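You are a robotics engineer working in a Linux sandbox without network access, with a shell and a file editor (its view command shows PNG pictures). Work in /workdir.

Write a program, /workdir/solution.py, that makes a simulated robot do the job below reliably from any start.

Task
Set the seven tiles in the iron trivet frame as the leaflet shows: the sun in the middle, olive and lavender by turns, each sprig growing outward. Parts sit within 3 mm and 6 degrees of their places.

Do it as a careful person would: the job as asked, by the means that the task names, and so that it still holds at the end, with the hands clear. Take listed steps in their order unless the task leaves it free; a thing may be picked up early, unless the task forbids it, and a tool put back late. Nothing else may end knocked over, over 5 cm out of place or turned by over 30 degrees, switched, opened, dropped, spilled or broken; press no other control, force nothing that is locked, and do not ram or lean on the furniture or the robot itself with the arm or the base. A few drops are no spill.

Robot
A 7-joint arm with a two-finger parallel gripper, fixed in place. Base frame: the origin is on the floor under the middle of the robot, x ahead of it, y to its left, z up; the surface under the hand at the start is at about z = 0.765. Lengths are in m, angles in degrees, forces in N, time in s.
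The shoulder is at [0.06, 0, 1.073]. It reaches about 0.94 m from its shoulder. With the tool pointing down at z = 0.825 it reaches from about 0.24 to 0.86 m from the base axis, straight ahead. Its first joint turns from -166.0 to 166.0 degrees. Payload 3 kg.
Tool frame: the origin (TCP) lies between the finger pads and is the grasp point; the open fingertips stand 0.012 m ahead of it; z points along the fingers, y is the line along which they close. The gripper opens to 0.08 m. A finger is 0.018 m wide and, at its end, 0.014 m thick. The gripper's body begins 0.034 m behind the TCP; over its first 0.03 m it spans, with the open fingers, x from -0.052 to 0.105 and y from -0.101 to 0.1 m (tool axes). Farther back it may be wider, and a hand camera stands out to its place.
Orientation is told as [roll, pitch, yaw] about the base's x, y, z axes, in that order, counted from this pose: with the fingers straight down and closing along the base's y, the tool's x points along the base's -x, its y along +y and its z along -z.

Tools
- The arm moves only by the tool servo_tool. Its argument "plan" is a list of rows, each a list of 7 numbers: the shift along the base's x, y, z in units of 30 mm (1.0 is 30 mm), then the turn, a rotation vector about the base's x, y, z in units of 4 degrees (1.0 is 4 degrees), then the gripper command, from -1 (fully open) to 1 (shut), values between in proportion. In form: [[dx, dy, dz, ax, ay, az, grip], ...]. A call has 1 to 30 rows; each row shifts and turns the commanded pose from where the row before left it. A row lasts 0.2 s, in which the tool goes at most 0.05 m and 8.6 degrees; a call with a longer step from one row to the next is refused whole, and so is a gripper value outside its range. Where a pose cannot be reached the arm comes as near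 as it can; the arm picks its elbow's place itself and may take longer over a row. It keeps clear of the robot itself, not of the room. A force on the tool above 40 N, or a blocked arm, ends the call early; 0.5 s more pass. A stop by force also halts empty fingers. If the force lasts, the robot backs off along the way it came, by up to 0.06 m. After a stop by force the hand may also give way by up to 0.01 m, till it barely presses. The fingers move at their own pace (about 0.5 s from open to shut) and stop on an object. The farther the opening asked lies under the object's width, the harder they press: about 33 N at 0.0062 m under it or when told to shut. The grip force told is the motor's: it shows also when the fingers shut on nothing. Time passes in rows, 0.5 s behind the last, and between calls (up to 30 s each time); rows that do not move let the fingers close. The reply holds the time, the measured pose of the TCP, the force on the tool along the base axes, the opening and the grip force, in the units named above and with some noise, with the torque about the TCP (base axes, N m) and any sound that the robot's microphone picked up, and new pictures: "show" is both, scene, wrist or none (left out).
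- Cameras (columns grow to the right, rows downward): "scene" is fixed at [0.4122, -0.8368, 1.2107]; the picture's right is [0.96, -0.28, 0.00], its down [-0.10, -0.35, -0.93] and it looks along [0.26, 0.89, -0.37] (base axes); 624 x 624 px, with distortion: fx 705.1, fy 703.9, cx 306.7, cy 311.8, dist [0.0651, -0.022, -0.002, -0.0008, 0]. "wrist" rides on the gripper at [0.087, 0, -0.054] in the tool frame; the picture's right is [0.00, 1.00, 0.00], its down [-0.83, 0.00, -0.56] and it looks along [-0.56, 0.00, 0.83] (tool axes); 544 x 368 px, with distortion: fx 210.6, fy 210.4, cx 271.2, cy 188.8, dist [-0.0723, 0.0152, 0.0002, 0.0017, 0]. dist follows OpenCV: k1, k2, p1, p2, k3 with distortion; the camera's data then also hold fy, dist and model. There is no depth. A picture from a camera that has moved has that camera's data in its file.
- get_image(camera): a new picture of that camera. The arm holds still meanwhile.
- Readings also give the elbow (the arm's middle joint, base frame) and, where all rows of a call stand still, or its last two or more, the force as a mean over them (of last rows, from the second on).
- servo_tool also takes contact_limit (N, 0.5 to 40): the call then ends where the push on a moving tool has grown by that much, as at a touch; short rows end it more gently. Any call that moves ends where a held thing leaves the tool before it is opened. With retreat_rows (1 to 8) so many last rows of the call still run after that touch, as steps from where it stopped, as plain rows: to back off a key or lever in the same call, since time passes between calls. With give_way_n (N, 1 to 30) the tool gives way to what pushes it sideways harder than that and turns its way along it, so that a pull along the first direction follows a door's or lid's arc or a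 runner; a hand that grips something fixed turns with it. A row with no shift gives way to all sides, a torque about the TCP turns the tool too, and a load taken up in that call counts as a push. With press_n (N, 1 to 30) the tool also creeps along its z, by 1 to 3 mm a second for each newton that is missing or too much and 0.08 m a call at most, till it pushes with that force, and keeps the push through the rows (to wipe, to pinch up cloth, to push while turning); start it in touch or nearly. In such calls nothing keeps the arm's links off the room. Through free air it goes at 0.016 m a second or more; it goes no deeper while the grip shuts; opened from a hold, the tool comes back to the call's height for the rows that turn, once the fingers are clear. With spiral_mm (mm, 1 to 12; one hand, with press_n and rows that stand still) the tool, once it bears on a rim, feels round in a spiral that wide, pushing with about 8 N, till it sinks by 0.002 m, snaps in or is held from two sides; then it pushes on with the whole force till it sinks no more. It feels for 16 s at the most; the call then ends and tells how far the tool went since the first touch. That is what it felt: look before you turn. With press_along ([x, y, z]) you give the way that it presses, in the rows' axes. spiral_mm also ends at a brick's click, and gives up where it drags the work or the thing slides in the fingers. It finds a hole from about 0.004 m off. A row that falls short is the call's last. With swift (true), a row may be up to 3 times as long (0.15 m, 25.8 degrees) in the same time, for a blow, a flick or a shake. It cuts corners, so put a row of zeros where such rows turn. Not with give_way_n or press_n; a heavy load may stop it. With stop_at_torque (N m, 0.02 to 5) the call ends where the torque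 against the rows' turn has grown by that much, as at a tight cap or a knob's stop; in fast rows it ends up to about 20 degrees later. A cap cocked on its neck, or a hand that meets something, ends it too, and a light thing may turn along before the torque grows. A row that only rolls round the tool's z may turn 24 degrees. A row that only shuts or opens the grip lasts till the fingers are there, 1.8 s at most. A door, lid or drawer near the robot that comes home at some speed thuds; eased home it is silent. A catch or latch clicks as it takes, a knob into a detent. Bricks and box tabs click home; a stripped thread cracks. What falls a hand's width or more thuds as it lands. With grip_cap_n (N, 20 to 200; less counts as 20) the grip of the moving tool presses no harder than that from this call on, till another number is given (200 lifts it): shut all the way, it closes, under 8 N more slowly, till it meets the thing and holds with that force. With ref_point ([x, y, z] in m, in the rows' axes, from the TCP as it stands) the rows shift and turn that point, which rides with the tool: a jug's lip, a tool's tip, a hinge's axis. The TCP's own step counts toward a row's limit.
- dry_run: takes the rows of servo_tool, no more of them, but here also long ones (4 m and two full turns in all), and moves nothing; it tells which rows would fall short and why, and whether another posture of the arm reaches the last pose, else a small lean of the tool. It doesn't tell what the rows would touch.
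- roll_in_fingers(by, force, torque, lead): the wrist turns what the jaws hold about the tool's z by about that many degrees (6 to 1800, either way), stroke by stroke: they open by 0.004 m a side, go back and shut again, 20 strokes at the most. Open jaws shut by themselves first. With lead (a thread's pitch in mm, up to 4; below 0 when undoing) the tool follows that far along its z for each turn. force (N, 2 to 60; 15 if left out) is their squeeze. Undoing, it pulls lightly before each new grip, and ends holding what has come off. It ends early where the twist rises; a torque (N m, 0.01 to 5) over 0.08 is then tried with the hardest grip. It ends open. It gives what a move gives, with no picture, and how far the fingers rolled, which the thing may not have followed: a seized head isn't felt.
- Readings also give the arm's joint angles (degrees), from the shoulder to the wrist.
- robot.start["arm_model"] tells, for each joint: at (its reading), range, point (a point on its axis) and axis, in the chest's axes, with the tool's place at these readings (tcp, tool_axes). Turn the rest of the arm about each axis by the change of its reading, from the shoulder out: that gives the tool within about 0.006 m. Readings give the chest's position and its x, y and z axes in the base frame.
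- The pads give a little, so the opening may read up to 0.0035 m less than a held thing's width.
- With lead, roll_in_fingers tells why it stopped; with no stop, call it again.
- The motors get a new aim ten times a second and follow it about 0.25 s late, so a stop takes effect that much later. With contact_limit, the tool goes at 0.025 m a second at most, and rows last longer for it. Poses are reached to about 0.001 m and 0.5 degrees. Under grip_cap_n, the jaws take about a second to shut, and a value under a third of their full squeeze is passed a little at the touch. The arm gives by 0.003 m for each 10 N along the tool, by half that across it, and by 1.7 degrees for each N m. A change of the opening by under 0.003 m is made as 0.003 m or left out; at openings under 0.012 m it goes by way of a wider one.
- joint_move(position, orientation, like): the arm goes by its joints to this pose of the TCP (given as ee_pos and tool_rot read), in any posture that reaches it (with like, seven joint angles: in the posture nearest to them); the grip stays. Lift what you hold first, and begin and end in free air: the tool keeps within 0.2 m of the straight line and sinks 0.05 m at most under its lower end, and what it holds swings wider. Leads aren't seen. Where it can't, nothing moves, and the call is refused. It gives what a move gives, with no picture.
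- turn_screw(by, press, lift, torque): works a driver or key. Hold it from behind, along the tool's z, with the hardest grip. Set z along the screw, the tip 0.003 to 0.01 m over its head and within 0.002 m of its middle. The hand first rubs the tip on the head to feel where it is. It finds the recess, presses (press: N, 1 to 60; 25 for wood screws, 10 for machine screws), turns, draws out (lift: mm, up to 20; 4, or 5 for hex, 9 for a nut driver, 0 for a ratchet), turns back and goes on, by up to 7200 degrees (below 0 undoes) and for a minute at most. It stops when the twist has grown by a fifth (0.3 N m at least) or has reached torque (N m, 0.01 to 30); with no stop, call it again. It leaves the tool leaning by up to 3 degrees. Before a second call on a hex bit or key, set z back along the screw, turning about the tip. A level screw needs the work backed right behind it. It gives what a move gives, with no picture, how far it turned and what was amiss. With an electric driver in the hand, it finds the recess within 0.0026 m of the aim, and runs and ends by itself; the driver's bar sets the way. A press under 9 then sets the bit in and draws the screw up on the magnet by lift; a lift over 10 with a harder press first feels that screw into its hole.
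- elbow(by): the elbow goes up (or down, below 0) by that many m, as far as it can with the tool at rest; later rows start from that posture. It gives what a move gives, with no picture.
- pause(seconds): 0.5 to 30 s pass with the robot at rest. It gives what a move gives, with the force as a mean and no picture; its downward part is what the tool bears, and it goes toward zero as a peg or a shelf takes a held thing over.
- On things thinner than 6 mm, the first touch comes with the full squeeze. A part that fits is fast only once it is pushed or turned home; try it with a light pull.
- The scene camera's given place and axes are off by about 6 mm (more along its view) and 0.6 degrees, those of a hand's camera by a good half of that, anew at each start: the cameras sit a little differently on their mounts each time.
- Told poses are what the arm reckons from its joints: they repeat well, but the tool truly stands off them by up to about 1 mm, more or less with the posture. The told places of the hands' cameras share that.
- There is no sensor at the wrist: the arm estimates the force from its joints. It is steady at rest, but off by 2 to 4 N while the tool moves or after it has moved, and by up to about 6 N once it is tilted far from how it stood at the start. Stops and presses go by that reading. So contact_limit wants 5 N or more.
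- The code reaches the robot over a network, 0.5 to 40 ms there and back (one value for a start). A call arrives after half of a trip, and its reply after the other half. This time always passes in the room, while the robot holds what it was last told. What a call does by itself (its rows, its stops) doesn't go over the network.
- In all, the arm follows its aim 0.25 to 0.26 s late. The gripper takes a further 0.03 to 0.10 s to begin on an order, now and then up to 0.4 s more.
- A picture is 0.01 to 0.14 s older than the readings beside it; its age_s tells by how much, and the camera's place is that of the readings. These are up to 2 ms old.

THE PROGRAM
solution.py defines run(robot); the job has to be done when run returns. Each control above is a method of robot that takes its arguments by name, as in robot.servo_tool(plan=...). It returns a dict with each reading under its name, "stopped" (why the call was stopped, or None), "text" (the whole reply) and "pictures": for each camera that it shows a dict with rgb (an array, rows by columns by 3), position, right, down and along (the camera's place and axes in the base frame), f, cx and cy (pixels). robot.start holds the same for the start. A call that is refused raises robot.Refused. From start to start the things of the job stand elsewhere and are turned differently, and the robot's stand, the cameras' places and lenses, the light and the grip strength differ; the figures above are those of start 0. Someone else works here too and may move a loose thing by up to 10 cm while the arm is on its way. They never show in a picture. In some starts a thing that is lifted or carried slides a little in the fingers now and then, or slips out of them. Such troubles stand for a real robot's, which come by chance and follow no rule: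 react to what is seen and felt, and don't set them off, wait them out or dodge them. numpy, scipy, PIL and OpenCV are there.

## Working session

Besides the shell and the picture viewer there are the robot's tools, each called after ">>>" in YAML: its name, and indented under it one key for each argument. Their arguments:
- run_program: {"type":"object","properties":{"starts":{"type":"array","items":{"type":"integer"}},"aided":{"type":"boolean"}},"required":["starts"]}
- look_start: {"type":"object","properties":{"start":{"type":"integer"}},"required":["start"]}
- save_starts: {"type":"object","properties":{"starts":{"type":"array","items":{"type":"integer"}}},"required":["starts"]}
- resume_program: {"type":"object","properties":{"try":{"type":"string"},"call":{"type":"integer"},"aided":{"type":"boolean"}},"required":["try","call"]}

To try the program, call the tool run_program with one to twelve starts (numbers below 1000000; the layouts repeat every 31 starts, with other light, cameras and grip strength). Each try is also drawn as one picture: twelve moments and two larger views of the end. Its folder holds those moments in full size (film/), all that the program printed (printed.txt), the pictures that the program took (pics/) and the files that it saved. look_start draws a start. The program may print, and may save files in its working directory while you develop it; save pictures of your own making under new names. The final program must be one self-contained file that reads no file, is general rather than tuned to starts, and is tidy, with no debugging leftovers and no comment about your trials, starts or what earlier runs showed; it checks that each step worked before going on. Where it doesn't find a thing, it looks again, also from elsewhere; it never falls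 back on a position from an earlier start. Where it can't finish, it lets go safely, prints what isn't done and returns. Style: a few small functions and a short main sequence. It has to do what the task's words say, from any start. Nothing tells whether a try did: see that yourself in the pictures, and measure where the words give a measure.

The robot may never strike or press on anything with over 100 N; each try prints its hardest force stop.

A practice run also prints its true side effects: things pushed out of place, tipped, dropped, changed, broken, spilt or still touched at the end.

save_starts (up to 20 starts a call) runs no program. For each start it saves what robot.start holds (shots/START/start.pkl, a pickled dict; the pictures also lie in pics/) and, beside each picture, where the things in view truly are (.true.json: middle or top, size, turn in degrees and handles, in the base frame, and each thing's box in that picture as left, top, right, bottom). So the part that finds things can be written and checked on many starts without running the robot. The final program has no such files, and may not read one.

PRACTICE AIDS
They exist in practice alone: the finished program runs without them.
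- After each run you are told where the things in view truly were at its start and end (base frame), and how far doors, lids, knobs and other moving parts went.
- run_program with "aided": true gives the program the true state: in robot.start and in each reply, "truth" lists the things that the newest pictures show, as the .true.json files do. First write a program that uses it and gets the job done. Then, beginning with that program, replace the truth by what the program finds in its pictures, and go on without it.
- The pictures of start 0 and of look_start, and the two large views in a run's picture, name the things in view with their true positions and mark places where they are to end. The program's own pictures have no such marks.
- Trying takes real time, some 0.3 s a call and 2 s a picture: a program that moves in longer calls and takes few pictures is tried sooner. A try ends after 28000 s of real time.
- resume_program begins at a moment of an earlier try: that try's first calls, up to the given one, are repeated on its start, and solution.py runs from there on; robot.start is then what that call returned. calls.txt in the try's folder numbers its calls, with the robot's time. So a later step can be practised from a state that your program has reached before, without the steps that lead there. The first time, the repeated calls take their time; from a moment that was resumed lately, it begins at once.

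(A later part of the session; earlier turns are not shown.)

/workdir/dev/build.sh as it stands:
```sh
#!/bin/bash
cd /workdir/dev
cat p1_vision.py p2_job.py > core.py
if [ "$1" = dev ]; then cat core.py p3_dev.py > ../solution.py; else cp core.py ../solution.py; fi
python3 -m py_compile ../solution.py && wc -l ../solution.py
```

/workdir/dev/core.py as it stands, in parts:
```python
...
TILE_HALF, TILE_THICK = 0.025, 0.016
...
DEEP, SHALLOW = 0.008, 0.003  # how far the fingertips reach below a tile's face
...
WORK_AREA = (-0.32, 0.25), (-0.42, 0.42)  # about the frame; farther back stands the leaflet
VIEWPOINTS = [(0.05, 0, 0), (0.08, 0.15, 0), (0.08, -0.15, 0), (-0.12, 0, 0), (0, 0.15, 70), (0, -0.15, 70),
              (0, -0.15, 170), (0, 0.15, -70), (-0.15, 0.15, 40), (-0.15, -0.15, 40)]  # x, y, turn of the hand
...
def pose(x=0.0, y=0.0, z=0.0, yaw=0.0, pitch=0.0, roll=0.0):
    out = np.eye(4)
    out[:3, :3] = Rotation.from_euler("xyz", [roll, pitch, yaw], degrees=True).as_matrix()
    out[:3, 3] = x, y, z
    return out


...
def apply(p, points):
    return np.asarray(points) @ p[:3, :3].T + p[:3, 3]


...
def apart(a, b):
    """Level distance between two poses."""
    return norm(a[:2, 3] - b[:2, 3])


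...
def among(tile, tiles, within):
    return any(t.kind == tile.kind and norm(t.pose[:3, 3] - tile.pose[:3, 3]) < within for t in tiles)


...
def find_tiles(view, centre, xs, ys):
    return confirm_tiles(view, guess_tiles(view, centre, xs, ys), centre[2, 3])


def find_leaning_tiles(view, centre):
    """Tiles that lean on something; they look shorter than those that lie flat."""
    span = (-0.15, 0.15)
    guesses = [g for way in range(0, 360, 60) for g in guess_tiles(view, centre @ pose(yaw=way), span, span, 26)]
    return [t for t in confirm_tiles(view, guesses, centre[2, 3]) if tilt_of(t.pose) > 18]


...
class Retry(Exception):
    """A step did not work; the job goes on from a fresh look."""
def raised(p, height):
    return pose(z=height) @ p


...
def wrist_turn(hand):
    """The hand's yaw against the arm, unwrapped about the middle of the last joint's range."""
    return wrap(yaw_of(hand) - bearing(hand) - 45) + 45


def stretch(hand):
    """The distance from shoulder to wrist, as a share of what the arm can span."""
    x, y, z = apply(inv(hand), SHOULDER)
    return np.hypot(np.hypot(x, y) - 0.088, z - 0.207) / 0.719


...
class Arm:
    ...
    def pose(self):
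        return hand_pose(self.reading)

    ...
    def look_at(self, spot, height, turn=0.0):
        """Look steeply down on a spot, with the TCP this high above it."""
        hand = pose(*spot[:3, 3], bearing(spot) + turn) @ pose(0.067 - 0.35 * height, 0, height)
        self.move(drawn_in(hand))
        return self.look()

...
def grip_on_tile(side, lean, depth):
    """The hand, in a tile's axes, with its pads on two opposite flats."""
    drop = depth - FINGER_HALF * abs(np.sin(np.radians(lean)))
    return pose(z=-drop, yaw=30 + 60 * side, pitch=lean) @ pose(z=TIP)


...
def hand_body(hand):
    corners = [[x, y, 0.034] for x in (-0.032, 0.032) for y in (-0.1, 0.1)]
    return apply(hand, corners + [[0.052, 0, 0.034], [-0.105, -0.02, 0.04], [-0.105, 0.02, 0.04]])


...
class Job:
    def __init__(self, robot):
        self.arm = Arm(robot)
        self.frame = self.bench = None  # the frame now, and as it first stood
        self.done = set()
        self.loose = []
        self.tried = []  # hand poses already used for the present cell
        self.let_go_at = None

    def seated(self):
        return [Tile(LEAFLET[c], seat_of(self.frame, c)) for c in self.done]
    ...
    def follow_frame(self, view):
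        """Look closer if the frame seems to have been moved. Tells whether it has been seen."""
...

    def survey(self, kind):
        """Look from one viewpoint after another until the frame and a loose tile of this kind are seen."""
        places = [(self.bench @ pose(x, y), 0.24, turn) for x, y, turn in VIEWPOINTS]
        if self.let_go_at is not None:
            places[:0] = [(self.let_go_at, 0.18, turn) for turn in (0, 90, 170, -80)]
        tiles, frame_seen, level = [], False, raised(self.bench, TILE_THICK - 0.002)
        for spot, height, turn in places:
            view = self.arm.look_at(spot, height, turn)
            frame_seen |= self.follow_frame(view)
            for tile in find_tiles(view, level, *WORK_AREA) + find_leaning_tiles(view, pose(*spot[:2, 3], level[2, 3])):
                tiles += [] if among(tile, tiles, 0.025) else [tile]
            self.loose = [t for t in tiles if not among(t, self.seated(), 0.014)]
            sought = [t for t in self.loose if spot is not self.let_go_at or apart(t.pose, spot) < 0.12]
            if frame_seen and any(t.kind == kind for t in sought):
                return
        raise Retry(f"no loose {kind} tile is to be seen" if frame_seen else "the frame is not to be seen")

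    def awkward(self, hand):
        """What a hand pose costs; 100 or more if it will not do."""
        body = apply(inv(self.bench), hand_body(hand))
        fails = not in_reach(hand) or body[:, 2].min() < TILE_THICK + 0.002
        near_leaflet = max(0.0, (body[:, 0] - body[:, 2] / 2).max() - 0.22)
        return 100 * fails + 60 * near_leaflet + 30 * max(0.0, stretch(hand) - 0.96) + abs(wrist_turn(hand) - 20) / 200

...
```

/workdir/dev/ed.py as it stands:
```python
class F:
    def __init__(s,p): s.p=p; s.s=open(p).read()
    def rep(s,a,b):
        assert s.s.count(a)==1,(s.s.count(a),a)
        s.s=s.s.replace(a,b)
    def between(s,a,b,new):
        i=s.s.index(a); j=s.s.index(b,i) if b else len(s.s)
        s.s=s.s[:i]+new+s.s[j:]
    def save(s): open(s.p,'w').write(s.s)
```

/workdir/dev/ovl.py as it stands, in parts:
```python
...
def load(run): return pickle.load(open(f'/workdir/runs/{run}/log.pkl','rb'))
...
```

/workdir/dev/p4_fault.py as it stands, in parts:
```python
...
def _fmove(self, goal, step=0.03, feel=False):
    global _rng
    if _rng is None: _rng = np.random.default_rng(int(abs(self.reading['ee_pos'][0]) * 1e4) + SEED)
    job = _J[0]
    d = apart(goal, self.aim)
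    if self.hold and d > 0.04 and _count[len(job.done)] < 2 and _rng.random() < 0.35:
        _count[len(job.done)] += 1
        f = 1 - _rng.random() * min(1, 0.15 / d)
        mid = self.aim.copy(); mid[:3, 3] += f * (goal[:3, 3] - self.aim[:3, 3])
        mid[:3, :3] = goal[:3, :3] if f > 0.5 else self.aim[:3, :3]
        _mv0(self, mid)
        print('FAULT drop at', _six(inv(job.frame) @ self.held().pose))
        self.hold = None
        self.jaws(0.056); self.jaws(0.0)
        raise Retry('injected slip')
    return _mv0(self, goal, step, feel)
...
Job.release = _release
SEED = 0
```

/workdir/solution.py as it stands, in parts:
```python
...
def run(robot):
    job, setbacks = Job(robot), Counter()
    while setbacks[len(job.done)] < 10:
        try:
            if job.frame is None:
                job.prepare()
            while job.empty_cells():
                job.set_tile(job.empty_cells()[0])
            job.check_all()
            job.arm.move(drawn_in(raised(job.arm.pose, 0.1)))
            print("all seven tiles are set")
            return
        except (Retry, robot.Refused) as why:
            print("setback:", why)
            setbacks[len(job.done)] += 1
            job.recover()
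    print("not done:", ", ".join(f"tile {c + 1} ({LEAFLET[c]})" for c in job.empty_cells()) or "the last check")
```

View /workdir/pics/s1254.png

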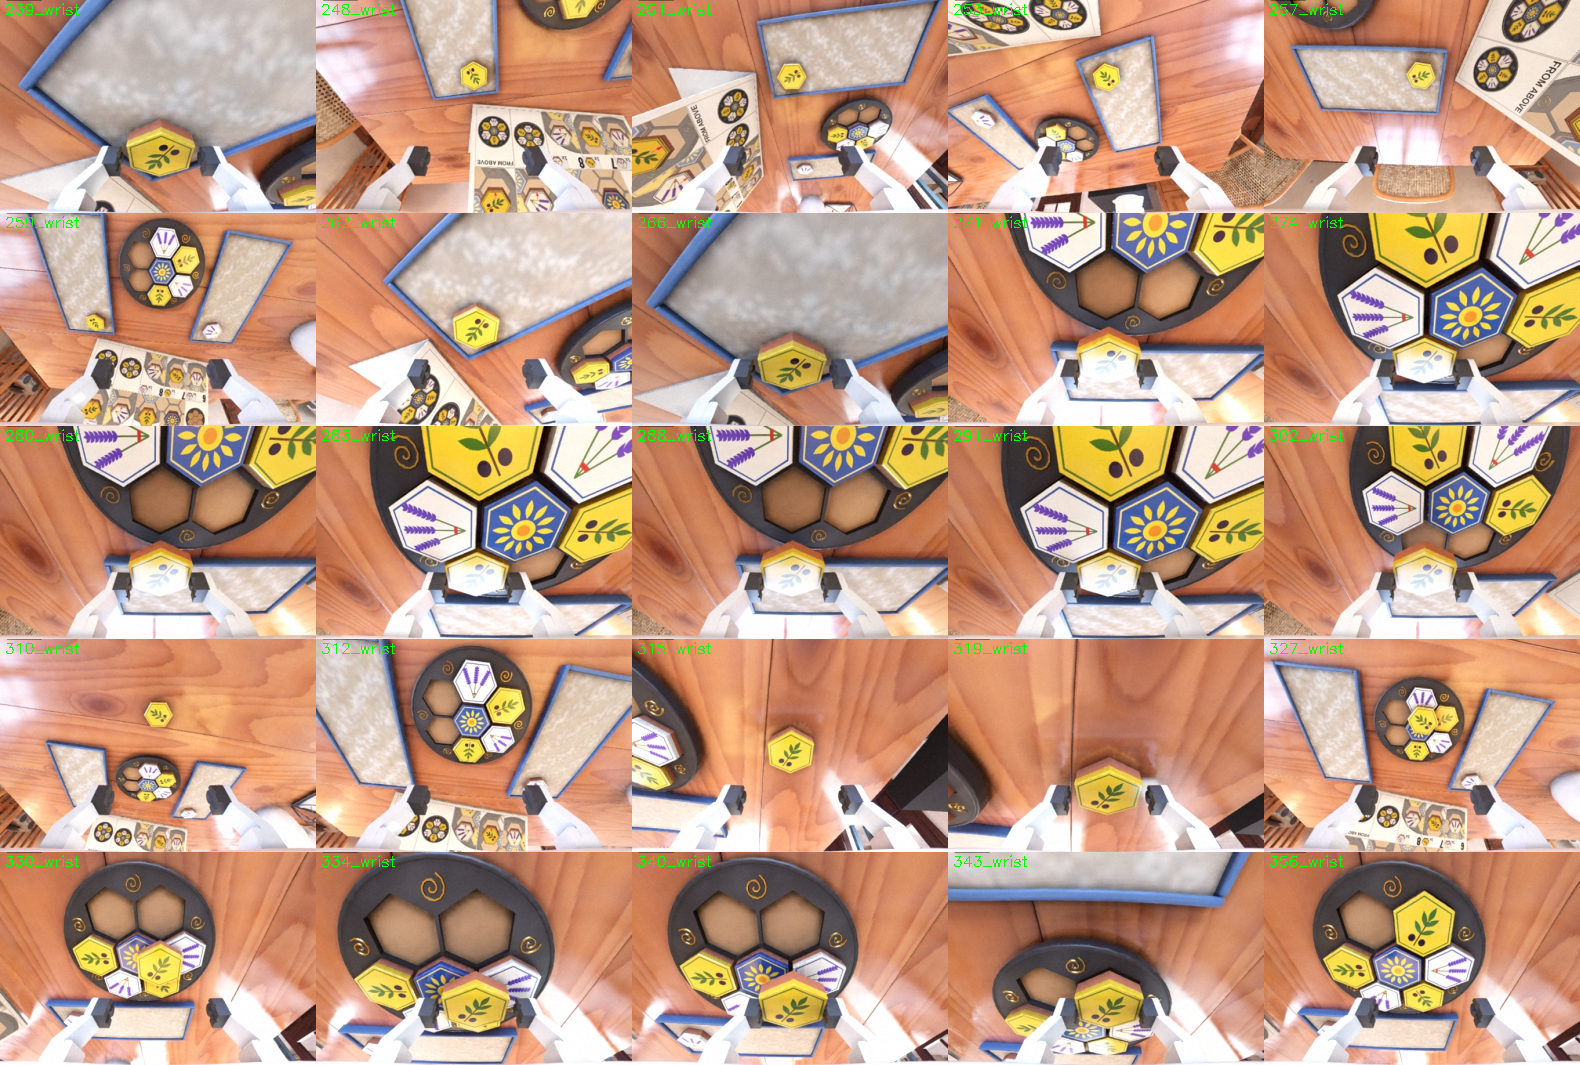

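```bash
cd /workdir/dev && python3 - <<'E'
from ed import F
f=F('p2_job.py')
f.between('    def survey(self, kind):','    def awkward(','''    def scan(self, spot, height, turn):
        """Note the tiles seen from one viewpoint. Tells whether the frame has been seen."""
        view = self.arm.look_at(spot, height, turn)
        frame_seen = self.follow_frame(view)
        level = raised(self.bench, TILE_THICK - 0.002)
        for tile in find_tiles(view, level, *WORK_AREA) + find_leaning_tiles(view, pose(*spot[:2, 3], level[2, 3])):
            if not among(tile, self.seen, 0.025):
                self.seen.append(tile)
        self.loose = [t for t in self.seen if not among(t, self.seated(), 0.014)]
        return frame_seen

    def seek_stray(self, kind):
        """Look from one side after another at the place where a tile left the fingers."""
        for turn in (0, 90, 170, -80):
            self.scan(self.let_go_at, 0.18, turn)
            if any(t.kind == kind and apart(t.pose, self.let_go_at) < 0.12 for t in self.loose):
                return

    def survey(self, kind):
        """Look from one viewpoint after another until the frame and a loose tile of this kind are seen."""
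        self.seen, frame_seen = [], False
        if self.let_go_at is not None:
            self.seek_stray(kind)
        for x, y, turn in VIEWPOINTS:
            frame_seen |= self.scan(self.bench @ pose(x, y), 0.24, turn)
            if frame_seen and any(t.kind == kind for t in self.loose):
                return
        raise Retry(f"no loose {kind} tile is to be seen" if frame_seen else "the frame is not to be seen")

''')
f.rep('''        self.done = set()
        self.loose = []
''','''        self.done = set()  # the cells that are filled
        self.seen, self.loose = [], []  # the tiles of the last survey, and those of them that are not seated
''')
f.rep('''        self.let_go_at = None

    def seated''','''        self.let_go_at = None  # where a tile last left the fingers

    def seated''')
f.save()
E
./build.sh dev; cat p4_fault.py >> ../solution.py; sed -i 's/^SEED = 0/SEED = 11/' ../solution.py; awk 'length>120' core.py
```

```text
902 ../solution.py
```

>>> run_program:
  starts: [14,20,28,30]
  aided: true

```text
start 14: the program ran to its end; ended at 874 s after 456 calls; force stops 0; side effects: none; picture: runs/017_start14/film.png
truly, at the start (base frame, m): iron trivet frame middle [0.668, 0.06, 0.773], turned -90.0 degrees; sun tile middle [0.686, -0.11, 0.781], turned -81.0 degrees; olive tile middle [0.633, 0.235, 0.781], turned -41.0 degrees; lavender tile middle [0.614, -0.162, 0.781], turned -161.0 degrees; olive tile middle [0.754, -0.168, 0.781], turned 24.0 degrees; lavender tile middle [0.729, 0.278, 0.781], turned -131.0 degrees; olive tile middle [0.826, -0.116, 0.781], turned -66.0 degrees; lavender tile middle [0.823, 0.229, 0.781], turned 164.0 degrees; painted tile tray middle [0.72, -0.139, 0.771],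 turned -91.0 degrees; painted tile tray middle [0.728, 0.253, 0.771], turned -91.0 degrees
truly, at the end (base frame, m): iron trivet frame middle [0.668, 0.06, 0.773], turned -90.0 degrees; sun tile middle [0.669, 0.06, 0.785], turned -90.0 degrees; olive tile middle [0.723, 0.06, 0.785], turned -90.0 degrees; lavender tile middle [0.696, 0.107, 0.785], turned -30.0 degrees; olive tile middle [0.641, 0.106, 0.785], turned 30.0 degrees; lavender tile middle [0.614, 0.059, 0.785], turned 90.0 degrees; olive tile middle [0.641, 0.013, 0.785], turned 150.0 degrees; lavender tile middle [0.696, 0.013, 0.785], turned -150.0 degrees; painted tile tray middle [0.728, 0.253, 0.771], turned -91.0 degrees; painted tile tray middle [0.72, -0.139, 0.771], turned -91.0 degrees; trivet leaflet middle [1.039, 0.053, 0.898], turned -103.0 degrees
SITS 3 True 0.99 [-0.4 -0.4 -0.4 -0.   0.3 -0.2] truth oli d=[-2.1 -0.9 -0.3] dyaw 0.8 tilt 0
SITS 4 True 0.97 [-0.6  0.2  0.3  0.3 -2.4 -0.1] truth lav d=[-1.5 -1.6  0.4] dyaw 0.9 tilt 0
SITS 5 True 0.99 [-1.2  0.2 -0.4  0.3  0.2  0. ] truth oli d=[-0.3 -1.2 -0.3] dyaw 1.0 tilt 0
SITS 6 True 0.98 [-0.6  0.8 -0.1  0.   0.7  0.2] truth lav d=[-1.1 -0.2 -0. ] dyaw 1.2 tilt 0
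   874.2 move [708.3  62.9 947.3] wt 0 err [-0.3 -0.3  0.4]  False gap 0.0801 [-1.8, -0.2, -1.3]  
all seven tiles are set

start 20: the program ran to its end; ended at 956 s after 507 calls; force stops 0; side effects: none; picture: runs/017_start20/film.png
truly, at the start (base frame, m): iron trivet frame middle [0.551, 0.418, 0.773], turned -48.0 degrees; sun tile middle [0.669, 0.301, 0.781], turned -36.0 degrees; olive tile middle [0.375, 0.503, 0.781], turned -38.0 degrees; lavender tile middle [0.655, 0.214, 0.781], turned -116.0 degrees; olive tile middle [0.758, 0.309, 0.781], turned 69.0 degrees; lavender tile middle [0.438, 0.607, 0.781], turned 155.0 degrees; olive tile middle [0.772, 0.395, 0.781], turned -21.0 degrees; lavender tile middle [0.526, 0.637, 0.781], turned -151.0 degrees
truly, at the end (base frame, m): iron trivet frame middle [0.551, 0.418, 0.773], turned -48.0 degrees; sun tile middle [0.551, 0.418, 0.785], turned -49.0 degrees; olive tile middle [0.591, 0.455, 0.785], turned -48.0 degrees; lavender tile middle [0.54, 0.472, 0.785], turned 11.0 degrees; olive tile middle [0.499, 0.435, 0.785], turned 72.0 degrees; lavender tile middle [0.51, 0.382, 0.785], turned 132.0 degrees; olive tile middle [0.562, 0.365, 0.785], turned -169.0 degrees; lavender tile middle [0.603, 0.401, 0.785], turned -108.0 degrees; painted tile tray middle [0.714, 0.305, 0.771], turned -46.0 degrees; painted tile tray middle [0.442, 0.588, 0.771], turned -46.0 degrees; trivet leaflet middle [0.789, 0.672, 0.898], turned -41.0 degrees
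e [548.6 414.9 843.8] wt 0 err [0.6 0.2 0.4]  False gap 0.0802 [-0.6, -1.6, 0.1]  
   953.7 look #125
SITS 4 True 0.96 [ 0.  -0.2  0.1  0.  -1.3  0. ] truth lav d=[0.7 0.9 0.9] dyaw -0.3 tilt 0
SITS 5 True 0.99 [-0.7  0.3 -0.4  0.4  0.3 -0.5] truth oli d=[0.7 1.3 0.4] dyaw 0.2 tilt 0
SITS 6 True 0.97 [-0.1  0.3  0.   0.1  0.6  0.2] truth lav d=[0.3 1.2 0.8] dyaw -0.2 tilt 0
   955.7 move [549.2 415.2 944. ] wt 0 err [-0.7 -0.7  0.1]  False gap 0.0802 [0.1, -2.0, -0.5]  
all seven tiles are set

start 28: the program ran to its end; ended at 691 s after 364 calls; force stops 0; side effects: none; picture: runs/017_start28/film.png
truly, at the start (base frame, m): iron trivet frame middle [0.62, 0.008, 0.773], turned -91.0 degrees; sun tile middle [0.636, -0.16, 0.781], turned -81.0 degrees; olive tile middle [0.583, 0.185, 0.781], turned -41.0 degrees; lavender tile middle [0.564, -0.212, 0.781], turned -161.0 degrees; olive tile middle [0.704, -0.218, 0.781], turned 24.0 degrees; lavender tile middle [0.679, 0.228, 0.781], turned -131.0 degrees; olive tile middle [0.776, -0.166, 0.781], turned -66.0 degrees; lavender tile middle [0.773, 0.179, 0.781], turned 164.0 degrees
truly, at the end (base frame, m): iron trivet frame middle [0.62, 0.008, 0.773], turned -91.0 degrees; sun tile middle [0.62, 0.008, 0.785], turned -91.0 degrees; olive tile middle [0.674, 0.008, 0.785], turned -92.0 degrees; lavender tile middle [0.649, 0.055, 0.785], turned -31.0 degrees; olive tile middle [0.594, 0.055, 0.785], turned 29.0 degrees; lavender tile middle [0.565, 0.009, 0.785], turned 89.0 degrees; olive tile middle [0.592, -0.039, 0.785], turned 148.0 degrees; lavender tile middle [0.646, -0.04, 0.785], turned -152.0 degrees; painted tile tray middle [0.678, 0.203, 0.771], turned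 -91.0 degrees; painted tile tray middle [0.67, -0.189, 0.771], turned -91.0 degrees; trivet leaflet middle [0.987, 0.055, 0.898], turned -101.0 degrees
tilt 0
SITS 3 True 0.99 [-0.6  0.3 -0.8 -0.4  0.3 -0.3] truth oli d=[0.9 0.2 0.3] dyaw -0.8 tilt 0
SITS 4 True 0.97 [ 0.4  0.2 -0.4 -0.3 -2.1 -0. ] truth lav d=[1.  0.2 0.7] dyaw -0.5 tilt 0
SITS 5 True 0.99 [ 0.2  0.8 -1.1  0.6  0.2 -0.2] truth oli d=[ 1.1 -0.1  0. ] dyaw 0.3 tilt 0
SITS 6 True 0.98 [-0.1 -0.2 -0.5  0.4  0.6 -0.6] truth lav d=[0.7 0.  0.6] dyaw -0.1 tilt 0
   690.5 move [663.6   9.1 947.3] wt 0 err [-0.2 -0.3  0. ]  False gap 0.0799 [-2.4, 0.2, -0.1]  
all seven tiles are set

start 30: the program ran to its end; ended at 523 s after 282 calls; force stops 0; side effects: none; picture: runs/017_start30/film.png
truly, at the start (base frame, m): iron trivet frame middle [0.546, 0.411, 0.773], turned -45.0 degrees; sun tile middle [0.669, 0.301, 0.781], turned -36.0 degrees; olive tile middle [0.381, 0.512, 0.781], turned 5.0 degrees; lavender tile middle [0.655, 0.214, 0.781], turned -116.0 degrees; olive tile middle [0.758, 0.309, 0.781], turned 69.0 degrees; lavender tile middle [0.411, 0.625, 0.781], turned -160.0 degrees; olive tile middle [0.772, 0.395, 0.781], turned -21.0 degrees; lavender tile middle [0.517, 0.645, 0.781], turned -150.0 degrees; painted tile tray middle [0.434, 0.594, 0.771], turned -45.0 degrees; painted tile tray middle [0.713, 0.305, 0.771], turned -46.0 degrees
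truly, at the end (base frame, m): iron trivet frame middle [0.546, 0.411, 0.773], turned -45.0 degrees; sun tile middle [0.546, 0.411, 0.785], turned -44.0 degrees; olive tile middle [0.584, 0.45, 0.785], turned -45.0 degrees; lavender tile middle [0.532, 0.463, 0.785], turned 14.0 degrees; olive tile middle [0.493, 0.426, 0.785], turned 74.0 degrees; lavender tile middle [0.507, 0.373, 0.785], turned 135.0 degrees; olive tile middle [0.559, 0.359, 0.785], turned -165.0 degrees; lavender tile middle [0.599, 0.396, 0.785], turned -105.0 degrees; painted tile tray middle [0.713, 0.305, 0.771], turned -46.0 degrees; painted tile tray middle [0.434, 0.594, 0.771], turned -45.0 degrees; trivet leaflet middle [0.763, 0.702, 0.898], turned -58.0 degrees
lt 0
SITS 3 True 0.99 [ 0.2 -0.3 -0.3 -0.2  0.2 -0.7] truth oli d=[0.7 0.2 0.7] dyaw -0.1 tilt 0
SITS 4 True 0.97 [-0.5  0.2  0.2 -0.2 -2.4 -0.2] truth lav d=[1.1 0.3 1.2] dyaw -0.7 tilt 0
SITS 5 True 0.99 [-0.3 -0.2 -0.5  0.5  0.2  0.2] truth oli d=[ 0.9 -0.1  0.5] dyaw -0.2 tilt 0
SITS 6 True 0.98 [ 0.6 -1.   0.1  0.   0.6  0.1] truth lav d=[ 0.3 -0.2  1.1] dyaw -0.3 tilt 0
   522.9 move [578.7 438.6 948. ] wt 0 err [ 0.3 -0.2 -0.1]  False gap 0.08 [-0.8, -0.1, 1.7]  
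all seven tiles are set
```

```bash
cd /workdir; for s in 14 20 28 30; do echo == $s; grep -E 'FAULT|setback|set tile|while|not done' runs/017_start$s/printed.txt | cut -c1-110 | sed 's/set tile \(.\) of 7.*/T\1/; s/setback: //; s/injected slip//; s/FAULT drop.*/drop/; s/FAULT misplace.*/mispl/' | tr '\n' ';' | sed 's/  */ /g; s/;;/;/g'; echo; done; cd dev; ./build.sh; cp ../solution.py cand_018.py
```

```text
== 14
drop;drop;T1;the tile slipped from the fingers;drop;drop;the tile slipped from the fingers;the tile slipped from the fingers;T2;drop;drop;mispl;the tile is not down in its cell;T3;drop;T4;drop;T5;mispl;T6;mispl;the tile is not down in its cell;drop;T7;
== 20
the sun tile is not where it was seen;drop;drop;the tile slipped from the fingers;T1;the tile slipped from the fingers;drop;drop;mispl;T2;T3;T4;drop;the tile slipped from the fingers;mispl;the tile is not down in its cell;T5;drop;drop;T6;drop;the lavender tile is not where it was seen;drop;mispl;the tile is not down in its cell;T7;
== 28
drop;drop;T1;T2;T3;drop;drop;T4;drop;drop;T5;drop;drop;T6;mispl;T7;
== 30
drop;T1;mispl;T2;drop;drop;T3;T4;drop;drop;T5;T6;mispl;T7;
850 ../solution.py
```

>>> run_program:
  starts: [3116,3117,3120,3121,3122,3123,3125,3129,3130,3112,3115,3119]

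```text
start 3116: the program ran to its end; ended at 566 s after 314 calls; force stops 0; side effects: none; picture: runs/018_start3116/film.png
truly, at the start (base frame, m): iron trivet frame middle [0.479, -0.397, 0.773], turned -136.0 degrees; sun tile middle [0.371, -0.527, 0.781], turned -126.0 degrees; olive tile middle [0.612, -0.248, 0.781], turned 47.0 degrees; lavender tile middle [0.285, -0.514, 0.781], turned 154.0 degrees; olive tile middle [0.379, -0.617, 0.781], turned -21.0 degrees; lavender tile middle [0.7, -0.269, 0.781], turned -174.0 degrees; olive tile middle [0.466, -0.631, 0.781], turned -111.0 degrees; lavender tile middle [0.77, -0.357, 0.781], turned -34.0 degrees; painted tile tray middle [0.375, -0.572, 0.771], turned -136.0 degrees
truly, at the end (base frame, m): iron trivet frame middle [0.479, -0.397, 0.773], turned -136.0 degrees; sun tile middle [0.48, -0.398, 0.785], turned -136.0 degrees; olive tile middle [0.494, -0.345, 0.785], turned -17.0 degrees; lavender tile middle [0.533, -0.385, 0.785], turned -76.0 degrees; olive tile middle [0.427, -0.411, 0.785], turned 104.0 degrees; lavender tile middle [0.442, -0.359, 0.785], turned 44.0 degrees; olive tile middle [0.516, -0.437, 0.785], turned -136.0 degrees; lavender tile middle [0.465, -0.45, 0.785], turned 165.0 degrees; painted tile tray middle [0.376, -0.572, 0.771], turned -136.0 degrees; painted tile tray middle [0.682, -0.287, 0.771], turned -134.0 degrees; trivet leaflet middle [0.7, -0.668, 0.898], turned -133.0 degrees
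set tile 1 of 7 (sun)
set tile 2 of 7 (olive)
setback: the tile does not go into its cell
setback: the tile does not go into its cell
set tile 3 of 7 (lavender)
set tile 4 of 7 (olive)
set tile 5 of 7 (lavender)
set tile 6 of 7 (olive)
set tile 7 of 7 (lavender)
all seven tiles are set

start 3117: the program ran to its end; ended at 363 s after 209 calls; force stops 0; side effects: none; picture: runs/018_start3117/film.png
truly, at the start (base frame, m): iron trivet frame middle [0.468, 0.479, 0.773], turned -46.0 degrees; sun tile middle [0.598, 0.371, 0.781], turned -36.0 degrees; olive tile middle [0.317, 0.578, 0.781], turned 4.0 degrees; lavender tile middle [0.584, 0.285, 0.781], turned -116.0 degrees; olive tile middle [0.687, 0.379, 0.781], turned 69.0 degrees; lavender tile middle [0.354, 0.676, 0.781], turned -86.0 degrees; olive tile middle [0.701, 0.466, 0.781], turned -21.0 degrees; lavender tile middle [0.455, 0.708, 0.781], turned -151.0 degrees; painted tile tray middle [0.371, 0.658, 0.771], turned -46.0 degrees; painted tile tray middle [0.643, 0.375, 0.771], turned -46.0 degrees
truly, at the end (base frame, m): iron trivet frame middle [0.468, 0.479, 0.773], turned -46.0 degrees; sun tile middle [0.468, 0.479, 0.785], turned -47.0 degrees; olive tile middle [0.507, 0.517, 0.785], turned -47.0 degrees; lavender tile middle [0.455, 0.533, 0.785], turned 14.0 degrees; olive tile middle [0.415, 0.495, 0.785], turned 74.0 degrees; lavender tile middle [0.428, 0.442, 0.785], turned 134.0 degrees; olive tile middle [0.481, 0.427, 0.785], turned -167.0 degrees; lavender tile middle [0.52, 0.464, 0.785], turned -106.0 degrees; painted tile tray middle [0.371, 0.658, 0.771], turned -46.0 degrees; painted tile tray middle [0.643, 0.375, 0.771], turned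 -46.0 degrees; trivet leaflet middle [0.78, 0.735, 0.898], turned -41.0 degrees
set tile 1 of 7 (sun)
set tile 2 of 7 (olive)
set tile 3 of 7 (lavender)
set tile 4 of 7 (olive)
set tile 5 of 7 (lavender)
set tile 6 of 7 (olive)
set tile 7 of 7 (lavender)
all seven tiles are set

start 3120: the program ran to its end; ended at 367 s after 217 calls; force stops 0; side effects: none; picture: runs/018_start3120/film.png
truly, at the start (base frame, m): iron trivet frame middle [0.551, 0.418, 0.773], turned -48.0 degrees; sun tile middle [0.669, 0.301, 0.781], turned -36.0 degrees; olive tile middle [0.375, 0.504, 0.781], turned -38.0 degrees; lavender tile middle [0.655, 0.214, 0.781], turned -116.0 degrees; olive tile middle [0.758, 0.309, 0.781], turned 69.0 degrees; lavender tile middle [0.438, 0.607, 0.781], turned 155.0 degrees; olive tile middle [0.772, 0.396, 0.781], turned -21.0 degrees; lavender tile middle [0.526, 0.638, 0.781], turned -151.0 degrees; painted tile tray middle [0.442, 0.588, 0.771], turned -46.0 degrees
truly, at the end (base frame, m): iron trivet frame middle [0.551, 0.418, 0.773], turned -48.0 degrees; sun tile middle [0.551, 0.418, 0.785], turned -48.0 degrees; olive tile middle [0.592, 0.454, 0.785], turned -49.0 degrees; lavender tile middle [0.541, 0.471, 0.785], turned 12.0 degrees; olive tile middle [0.499, 0.434, 0.785], turned 72.0 degrees; lavender tile middle [0.511, 0.382, 0.785], turned 131.0 degrees; olive tile middle [0.562, 0.365, 0.785], turned -169.0 degrees; lavender tile middle [0.602, 0.401, 0.785], turned -110.0 degrees; painted tile tray middle [0.713, 0.305, 0.771], turned -46.0 degrees; painted tile tray middle [0.442, 0.588, 0.771], turned -46.0 degrees; trivet leaflet middle [0.789, 0.672, 0.898], turned -41.0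 degrees
set tile 1 of 7 (sun)
set tile 2 of 7 (olive)
set tile 3 of 7 (lavender)
set tile 4 of 7 (olive)
set tile 5 of 7 (lavender)
set tile 6 of 7 (olive)
set tile 7 of 7 (lavender)
all seven tiles are set

start 3121: the program ran to its end; ended at 590 s after 324 calls; force stops 0; side effects: none; picture: runs/018_start3121/film.png
truly, at the start (base frame, m): iron trivet frame middle [0.397, 0.55, 0.773], turned -46.0 degrees; sun tile middle [0.527, 0.442, 0.781], turned -36.0 degrees; olive tile middle [0.246, 0.649, 0.781], turned 4.0 degrees; lavender tile middle [0.513, 0.356, 0.781], turned -116.0 degrees; olive tile middle [0.589, 0.403, 0.781], turned 40.0 degrees; lavender tile middle [0.283, 0.747, 0.781], turned -86.0 degrees; olive tile middle [0.645, 0.513, 0.781], turned -99.0 degrees; lavender tile middle [0.381, 0.796, 0.781], turned -54.0 degrees
truly, at the end (base frame, m): iron trivet frame middle [0.447, 0.579, 0.773], turned -51.0 degrees; sun tile middle [0.447, 0.579, 0.785], turned -52.0 degrees; olive tile middle [0.49, 0.613, 0.785], turned -51.0 degrees; lavender tile middle [0.497, 0.559, 0.785], turned -112.0 degrees; olive tile middle [0.397, 0.598, 0.785], turned 68.0 degrees; lavender tile middle [0.439, 0.633, 0.785], turned 8.0 degrees; olive tile middle [0.454, 0.525, 0.785], turned -172.0 degrees; lavender tile middle [0.405, 0.545, 0.785], turned 129.0 degrees; painted tile tray middle [0.572, 0.446, 0.771], turned -46.0 degrees; painted tile tray middle [0.3, 0.729, 0.771], turned -46.0 degrees; trivet leaflet middle [0.625, 0.826, 0.898], turned -44.0 degrees
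setback: the frame did not stay in its place
setback: the tile does not go into its cell
set tile 1 of 7 (sun)
set tile 2 of 7 (olive)
set tile 3 of 7 (lavender)
set tile 4 of 7 (olive)
setback: the tile needs another grip
set tile 5 of 7 (lavender)
set tile 6 of 7 (olive)
set tile 7 of 7 (lavender)
all seven tiles are set

start 3122: the program ran to its end; ended at 367 s after 215 calls; force stops 0; side effects: none; picture: runs/018_start3122/film.png
truly, at the start (base frame, m): iron trivet frame middle [0.534, 0.404, 0.773], turned -44.0 degrees; sun tile middle [0.669, 0.301, 0.781], turned -36.0 degrees; olive tile middle [0.379, 0.519, 0.781], turned 8.0 degrees; lavender tile middle [0.655, 0.214, 0.781], turned -116.0 degrees; olive tile middle [0.758, 0.309, 0.781], turned 69.0 degrees; lavender tile middle [0.408, 0.62, 0.781], turned -82.0 degrees; olive tile middle [0.772, 0.396, 0.781], turned -21.0 degrees; lavender tile middle [0.506, 0.66, 0.781], turned -147.0 degrees; painted tile tray middle [0.713, 0.305, 0.771], turned -46.0 degrees
truly, at the end (base frame, m): iron trivet frame middle [0.534, 0.404, 0.773], turned -44.0 degrees; sun tile middle [0.534, 0.404, 0.785], turned -44.0 degrees; olive tile middle [0.572, 0.443, 0.785], turned -44.0 degrees; lavender tile middle [0.52, 0.457, 0.785], turned 16.0 degrees; olive tile middle [0.482, 0.417, 0.785], turned 76.0 degrees; lavender tile middle [0.497, 0.365, 0.785], turned 136.0 degrees; olive tile middle [0.55, 0.351, 0.785], turned -164.0 degrees; lavender tile middle [0.588, 0.39, 0.785], turned -104.0 degrees; painted tile tray middle [0.713, 0.305, 0.771], turned -46.0 degrees; painted tile tray middle [0.427, 0.603, 0.771], turned -42.0 degrees; trivet leaflet middle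 [0.835, 0.656, 0.898], turned -54.0 degrees
set tile 1 of 7 (sun)
set tile 2 of 7 (olive)
set tile 3 of 7 (lavender)
set tile 4 of 7 (olive)
set tile 5 of 7 (lavender)
set tile 6 of 7 (olive)
set tile 7 of 7 (lavender)
all seven tiles are set

start 3123: the program ran to its end; ended at 429 s after 200 calls; force stops 0; side effects: none; picture: runs/018_start3123/film.png
truly, at the start (base frame, m): iron trivet frame middle [0.433, 0.515, 0.773], turned -46.0 degrees; sun tile middle [0.563, 0.407, 0.781], turned -36.0 degrees; olive tile middle [0.236, 0.682, 0.781], turned -54.0 degrees; lavender tile middle [0.549, 0.32, 0.781], turned -116.0 degrees; olive tile middle [0.652, 0.415, 0.781], turned 69.0 degrees; lavender tile middle [0.318, 0.756, 0.781], turned -97.0 degrees; olive tile middle [0.689, 0.488, 0.781], turned 127.0 degrees; lavender tile middle [0.412, 0.79, 0.781], turned 87.0 degrees; painted tile tray middle [0.607, 0.411, 0.771], turned -46.0 degrees; painted tile tray middle [0.332, 0.735, 0.771], turned -57.0 degrees
truly, at the end (base frame, m): iron trivet frame middle [0.433, 0.515, 0.773], turned -46.0 degrees; sun tile middle [0.432, 0.514, 0.785], turned -46.0 degrees; olive tile middle [0.472, 0.553, 0.785], turned -46.0 degrees; lavender tile middle [0.42, 0.568, 0.785], turned 14.0 degrees; olive tile middle [0.38, 0.53, 0.785], turned 74.0 degrees; lavender tile middle [0.394, 0.477, 0.785], turned 133.0 degrees; olive tile middle [0.446, 0.461, 0.785], turned -167.0 degrees; lavender tile middle [0.412, 0.79, 0.781], turned 87.0 degrees; painted tile tray middle [0.607, 0.411, 0.771], turned -46.0 degrees; painted tile tray middle [0.332, 0.735, 0.771], turned -57.0 degrees; trivet leaflet middle [0.737, 0.792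, 0.898], turned -46.0 degrees
set tile 1 of 7 (sun)
set tile 2 of 7 (olive)
set tile 3 of 7 (lavender)
set tile 4 of 7 (olive)
setback: the lavender tile is not where it was seen
set tile 5 of 7 (lavender)
set tile 6 of 7 (olive)
setback: the lavender tile is out of reach
setback: the lavender tile is out of reach
setback: the lavender tile is out of reach
setback: the lavender tile is out of reach
setback: the lavender tile is out of reach
setback: the lavender tile is out of reach
setback: the lavender tile is out of reach
setback: the lavender tile is out of reach
setback: the lavender tile is out of reach
setback: the lavender tile is out of reach
not done: tile 7 (lavender)

start 3125: the program ran to its end; ended at 414 s after 239 calls; force stops 0; side effects: none; picture: runs/018_start3125/film.png
truly, at the start (base frame, m): iron trivet frame middle [0.62, -0.042, 0.773], turned -91.0 degrees; sun tile middle [0.636, -0.211, 0.781], turned -81.0 degrees; olive tile middle [0.583, 0.135, 0.781], turned -41.0 degrees; lavender tile middle [0.564, -0.262, 0.781], turned -161.0 degrees; olive tile middle [0.704, -0.268, 0.781], turned 24.0 degrees; lavender tile middle [0.679, 0.178, 0.781], turned -131.0 degrees; olive tile middle [0.775, -0.217, 0.781], turned -66.0 degrees; lavender tile middle [0.773, 0.129, 0.781], turned 164.0 degrees
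truly, at the end (base frame, m): iron trivet frame middle [0.682, -0.059, 0.773], turned -87.0 degrees; sun tile middle [0.682, -0.058, 0.785], turned -88.0 degrees; olive tile middle [0.657, -0.107, 0.785], turned 153.0 degrees; lavender tile middle [0.708, -0.01, 0.785], turned -28.0 degrees; olive tile middle [0.653, -0.013, 0.785], turned 32.0 degrees; lavender tile middle [0.628, -0.061, 0.785], turned 93.0 degrees; olive tile middle [0.737, -0.057, 0.785], turned -87.0 degrees; lavender tile middle [0.711, -0.105, 0.785], turned -147.0 degrees; painted tile tray middle [0.67, -0.239, 0.771], turned -91.0 degrees; painted tile tray middle [0.678, 0.153, 0.771], turned -91.0 degrees; trivet leaflet middle [1.012, -0.08, 0.898], turned -93.0 degrees
setback: the frame did not stay in its place
set tile 1 of 7 (sun)
set tile 2 of 7 (olive)
set tile 3 of 7 (lavender)
set tile 4 of 7 (olive)
set tile 5 of 7 (lavender)
set tile 6 of 7 (olive)
set tile 7 of 7 (lavender)
all seven tiles are set

start 3129: the program ran to its end; ended at 352 s after 200 calls; force stops 0; side effects: none; picture: runs/018_start3129/film.png
truly, at the start (base frame, m): iron trivet frame middle [0.62, -0.092, 0.773], turned -91.0 degrees; sun tile middle [0.635, -0.261, 0.781], turned -81.0 degrees; olive tile middle [0.58, 0.104, 0.781], turned 104.0 degrees; lavender tile middle [0.564, -0.312, 0.781], turned -161.0 degrees; olive tile middle [0.704, -0.318, 0.781], turned 24.0 degrees; lavender tile middle [0.688, 0.158, 0.781], turned -117.0 degrees; olive tile middle [0.775, -0.267, 0.781], turned -66.0 degrees; lavender tile middle [0.788, 0.162, 0.781], turned 87.0 degrees; flower bunch middle [0.769, 0.425, 1.019], turned 180.0 degrees; painted tile tray middle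 [0.693, 0.134, 0.771], turned -77.0 degrees; flower jug middle [0.751, 0.446, 0.866], turned 130.0 degrees
truly, at the end (base frame, m): iron trivet frame middle [0.62, -0.092, 0.773], turned -91.0 degrees; sun tile middle [0.62, -0.092, 0.785], turned -91.0 degrees; olive tile middle [0.594, -0.044, 0.785], turned 29.0 degrees; lavender tile middle [0.648, -0.046, 0.785], turned -32.0 degrees; olive tile middle [0.592, -0.139, 0.785], turned 149.0 degrees; lavender tile middle [0.646, -0.14, 0.785], turned -152.0 degrees; olive tile middle [0.674, -0.093, 0.785], turned -91.0 degrees; lavender tile middle [0.566, -0.091, 0.785], turned 89.0 degrees; painted tile tray middle [0.67, -0.289, 0.771], turned -91.0 degrees; painted tile tray middle [0.693, 0.134, 0.771], turned -77.0 degrees; trivet leaflet middle [1.003, -0.124, 0.898], turned -93.0 degrees
set tile 1 of 7 (sun)
set tile 2 of 7 (olive)
set tile 3 of 7 (lavender)
set tile 4 of 7 (olive)
set tile 5 of 7 (lavender)
set tile 6 of 7 (olive)
set tile 7 of 7 (lavender)
all seven tiles are set

start 3130: the program ran to its end; ended at 421 s after 235 calls; force stops 0; side effects: none; picture: runs/018_start3130/film.png
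truly, at the start (base frame, m): iron trivet frame middle [0.545, 0.411, 0.773], turned -45.0 degrees; sun tile middle [0.669, 0.301, 0.781], turned -36.0 degrees; olive tile middle [0.381, 0.512, 0.781], turned 5.0 degrees; lavender tile middle [0.655, 0.214, 0.781], turned -116.0 degrees; olive tile middle [0.758, 0.309, 0.781], turned 69.0 degrees; lavender tile middle [0.411, 0.625, 0.781], turned -160.0 degrees; olive tile middle [0.772, 0.396, 0.781], turned -21.0 degrees; lavender tile middle [0.517, 0.645, 0.781], turned -150.0 degrees
truly, at the end (base frame, m): iron trivet frame middle [0.545, 0.411, 0.773], turned -45.0 degrees; sun tile middle [0.545, 0.411, 0.785], turned -46.0 degrees; olive tile middle [0.584, 0.449, 0.785], turned -45.0 degrees; lavender tile middle [0.532, 0.464, 0.785], turned 14.0 degrees; olive tile middle [0.492, 0.425, 0.785], turned 75.0 degrees; lavender tile middle [0.507, 0.372, 0.785], turned 135.0 degrees; olive tile middle [0.56, 0.359, 0.785], turned -165.0 degrees; lavender tile middle [0.598, 0.397, 0.785], turned -105.0 degrees; painted tile tray middle [0.713, 0.305, 0.771], turned -46.0 degrees; painted tile tray middle [0.434, 0.594, 0.771], turned -45.0 degrees; trivet leaflet middle [0.763, 0.702, 0.898], turned -58.0 degrees
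set tile 1 of 7 (sun)
set tile 2 of 7 (olive)
set tile 3 of 7 (lavender)
set tile 4 of 7 (olive)
set tile 5 of 7 (lavender)
setback: the tile needs another grip
set tile 6 of 7 (olive)
set tile 7 of 7 (lavender)
all seven tiles are set

start 3112: the program ran to its end; ended at 393 s after 216 calls; force stops 0; side effects: none; picture: runs/018_start3112/film.png
truly, at the start (base frame, m): iron trivet frame middle [0.62, 0.058, 0.773], turned -91.0 degrees; sun tile middle [0.636, -0.111, 0.781], turned -81.0 degrees; olive tile middle [0.585, 0.255, 0.781], turned -39.0 degrees; lavender tile middle [0.564, -0.162, 0.781], turned -161.0 degrees; olive tile middle [0.704, -0.168, 0.781], turned 24.0 degrees; lavender tile middle [0.684, 0.278, 0.781], turned -116.0 degrees; olive tile middle [0.775, -0.117, 0.781], turned -66.0 degrees; lavender tile middle [0.775, 0.257, 0.781], turned 166.0 degrees; painted tile tray middle [0.68, 0.277, 0.771], turned -89.0 degrees; flower bunch middle [0.769, 0.575, 1.019], turned 180.0 degrees
truly, at the end (base frame, m): iron trivet frame middle [0.62, 0.058, 0.773], turned -91.0 degrees; sun tile middle [0.62, 0.058, 0.785], turned -91.0 degrees; olive tile middle [0.674, 0.057, 0.785], turned -92.0 degrees; lavender tile middle [0.566, 0.059, 0.785], turned 88.0 degrees; olive tile middle [0.594, 0.106, 0.785], turned 28.0 degrees; lavender tile middle [0.648, 0.104, 0.785], turned -31.0 degrees; olive tile middle [0.592, 0.011, 0.785], turned 148.0 degrees; lavender tile middle [0.646, 0.01, 0.785], turned -153.0 degrees; painted tile tray middle [0.67, -0.139, 0.771], turned -91.0 degrees; painted tile tray middle [0.68, 0.277, 0.771], turned -89.0 degrees; trivet leaflet middle [1.006, 0.099, 0.898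], turned -97.0 degrees
set tile 1 of 7 (sun)
set tile 2 of 7 (olive)
set tile 3 of 7 (lavender)
set tile 4 of 7 (olive)
setback: the tile slipped from the fingers
set tile 5 of 7 (lavender)
set tile 6 of 7 (olive)
set tile 7 of 7 (lavender)
all seven tiles are set

start 3115: the program ran to its end; ended at 566 s after 333 calls; force stops 0; side effects: none; picture: runs/018_start3115/film.png
truly, at the start (base frame, m): iron trivet frame middle [0.468, 0.48, 0.773], turned -46.0 degrees; sun tile middle [0.598, 0.372, 0.781], turned -36.0 degrees; olive tile middle [0.316, 0.578, 0.781], turned 4.0 degrees; lavender tile middle [0.584, 0.285, 0.781], turned -116.0 degrees; olive tile middle [0.687, 0.38, 0.781], turned 69.0 degrees; lavender tile middle [0.354, 0.676, 0.781], turned -86.0 degrees; olive tile middle [0.701, 0.466, 0.781], turned -21.0 degrees; lavender tile middle [0.455, 0.708, 0.781], turned -151.0 degrees
truly, at the end (base frame, m): iron trivet frame middle [0.468, 0.479, 0.773], turned -46.0 degrees; sun tile middle [0.468, 0.48, 0.785], turned -46.0 degrees; olive tile middle [0.508, 0.517, 0.785], turned -46.0 degrees; lavender tile middle [0.455, 0.533, 0.785], turned 14.0 degrees; olive tile middle [0.416, 0.494, 0.785], turned 74.0 degrees; lavender tile middle [0.429, 0.442, 0.785], turned 134.0 degrees; olive tile middle [0.481, 0.427, 0.785], turned -166.0 degrees; lavender tile middle [0.52, 0.464, 0.785], turned -104.0 degrees; painted tile tray middle [0.371, 0.658, 0.771], turned -46.0 degrees; painted tile tray middle [0.643, 0.376, 0.771], turned -46.0 degrees; trivet leaflet middle [0.686, 0.763, 0.898], turned -47.0 degrees
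set tile 1 of 7 (sun)
set tile 2 of 7 (olive)
set tile 3 of 7 (lavender)
set tile 4 of 7 (olive)
setback: the tile does not go into its cell
set tile 5 of 7 (lavender)
setback: the tile does not go into its cell
set tile 6 of 7 (olive)
set tile 7 of 7 (lavender)
all seven tiles are set

start 3119: the program ran to its end; ended at 393 s after 225 calls; force stops 0; side effects: none; picture: runs/018_start3119/film.png
truly, at the start (base frame, m): iron trivet frame middle [0.62, -0.042, 0.773], turned -91.0 degrees; sun tile middle [0.636, -0.211, 0.781], turned -81.0 degrees; olive tile middle [0.583, 0.135, 0.781], turned -41.0 degrees; lavender tile middle [0.564, -0.262, 0.781], turned -161.0 degrees; olive tile middle [0.704, -0.268, 0.781], turned 24.0 degrees; lavender tile middle [0.679, 0.178, 0.781], turned -131.0 degrees; olive tile middle [0.775, -0.217, 0.781], turned -66.0 degrees; lavender tile middle [0.773, 0.129, 0.781], turned 164.0 degrees; painted tile tray middle [0.678, 0.153, 0.771], turned -91.0 degrees; flower bunch middle [0.769, 0.475, 1.019], turned 180.0 degrees
truly, at the end (base frame, m): iron trivet frame middle [0.62, -0.042, 0.773], turned -91.0 degrees; sun tile middle [0.62, -0.042, 0.785], turned -91.0 degrees; olive tile middle [0.591, -0.089, 0.785], turned 149.0 degrees; lavender tile middle [0.648, 0.004, 0.785], turned -32.0 degrees; olive tile middle [0.594, 0.005, 0.785], turned 29.0 degrees; lavender tile middle [0.566, -0.041, 0.785], turned 89.0 degrees; olive tile middle [0.674, -0.044, 0.785], turned -91.0 degrees; lavender tile middle [0.647, -0.09, 0.785], turned -151.0 degrees; painted tile tray middle [0.67, -0.239, 0.771], turned -91.0 degrees; painted tile tray middle [0.678, 0.153, 0.771], turned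 -91.0 degrees; trivet leaflet middle [0.987, -0.011, 0.898], turned -86.0 degrees
set tile 1 of 7 (sun)
set tile 2 of 7 (olive)
set tile 3 of 7 (lavender)
set tile 4 of 7 (olive)
set tile 5 of 7 (lavender)
set tile 6 of 7 (olive)
setback: the lavender tile is not where it was seen
set tile 7 of 7 (lavender)
all seven tiles are set
```

```bash
cd /workdir/dev && cat > t21.py <<'E'
from core import *
bench=pose(.433,.515,.777,44)
t=pose(.412,.79,.789,177)
for side in range(6):
    for lean in (0,12,-12,18,-18,24,-24,30,-30,36,-36):
        h=t@grip_on_tile(side,lean,DEEP)
        body=apply(inv(bench),hand_body(h))
        if stretch(h)<1.03: print(side,lean,'wt %.0f'%wrist_turn(h),'stretch %.3f'%stretch(h),'body z %.3f'%body[:,2].min(),'leaf %.3f'%(body[:,0]-body[:,2]/2).max())
E
python3 t21.py; python3 - <<'E'
import pickle
s=pickle.load(open('/workdir/shots/0/start.pkl','rb'))
print(s['arm_model'])
E
```

```text
0 18 wt 141 stretch 1.022 body z 0.034 leaf 0.218
0 24 wt 141 stretch 1.005 body z 0.029 leaf 0.204
0 30 wt 141 stretch 0.990 body z 0.022 leaf 0.191
0 36 wt 141 stretch 0.978 body z 0.016 leaf 0.177
1 18 wt 201 stretch 1.009 body z 0.034 leaf 0.226
1 24 wt 201 stretch 0.989 body z 0.029 leaf 0.220
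1 30 wt 201 stretch 0.972 body z 0.022 leaf 0.215
1 36 wt 201 stretch 0.959 body z 0.016 leaf 0.211
3 -18 wt -39 stretch 1.022 body z 0.024 leaf 0.190
3 -24 wt -39 stretch 1.005 body z 0.012 leaf 0.184
3 -30 wt -39 stretch 0.990 body z 0.001 leaf 0.178
3 -36 wt -39 stretch 0.978 body z -0.010 leaf 0.171
4 -18 wt 21 stretch 1.009 body z 0.024 leaf 0.226
4 -24 wt 21 stretch 0.989 body z 0.012 leaf 0.220
4 -30 wt 21 stretch 0.972 body z 0.001 leaf 0.215
4 -36 wt 21 stretch 0.959 body z -0.010 leaf 0.211
{'at': [4.05, -29.33, -44.89, 132.69, -21.39, 70.24, -29.32], 'range': [[-164.0, 164.0], [-99.0, 99.0], [-164.0, 164.0], [6.0, 174.0], [-164.0, 164.0], [-33.0, 179.0], [-209.0, 119.0]], 'point': [[0.06, 0.0, 0.0], [0.06, 0.0, 0.0], [-0.0944, -0.0109, 0.2755], [-0.0395, -0.0654, 0.3041], [0.2833, -0.2818, 0.2474], [0.2833, -0.2818, 0.2474], [0.3603, -0.325, 0.1406]], 'axis': [[0.0, 0.0, 1.0], [-0.0707, 0.9975, 0.0], [-0.4886, -0.0346, 0.8718], [0.5637, 0.7502, 0.3457], [0.8208, -0.4619, -0.3359], [0.4912, 0.8711, 0.0023], [0.003, 0.0009, -1.0]], 'slides': [False, False, False, False, False, False, False], 'tcp': [0.3606, -0.3249, 0.0406], 'tool_axes': [[-1.0, 0.0018, -0.003], [0.0018, 1.0, 0.001], [0.003, 0.0009, -1.0]]}
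```

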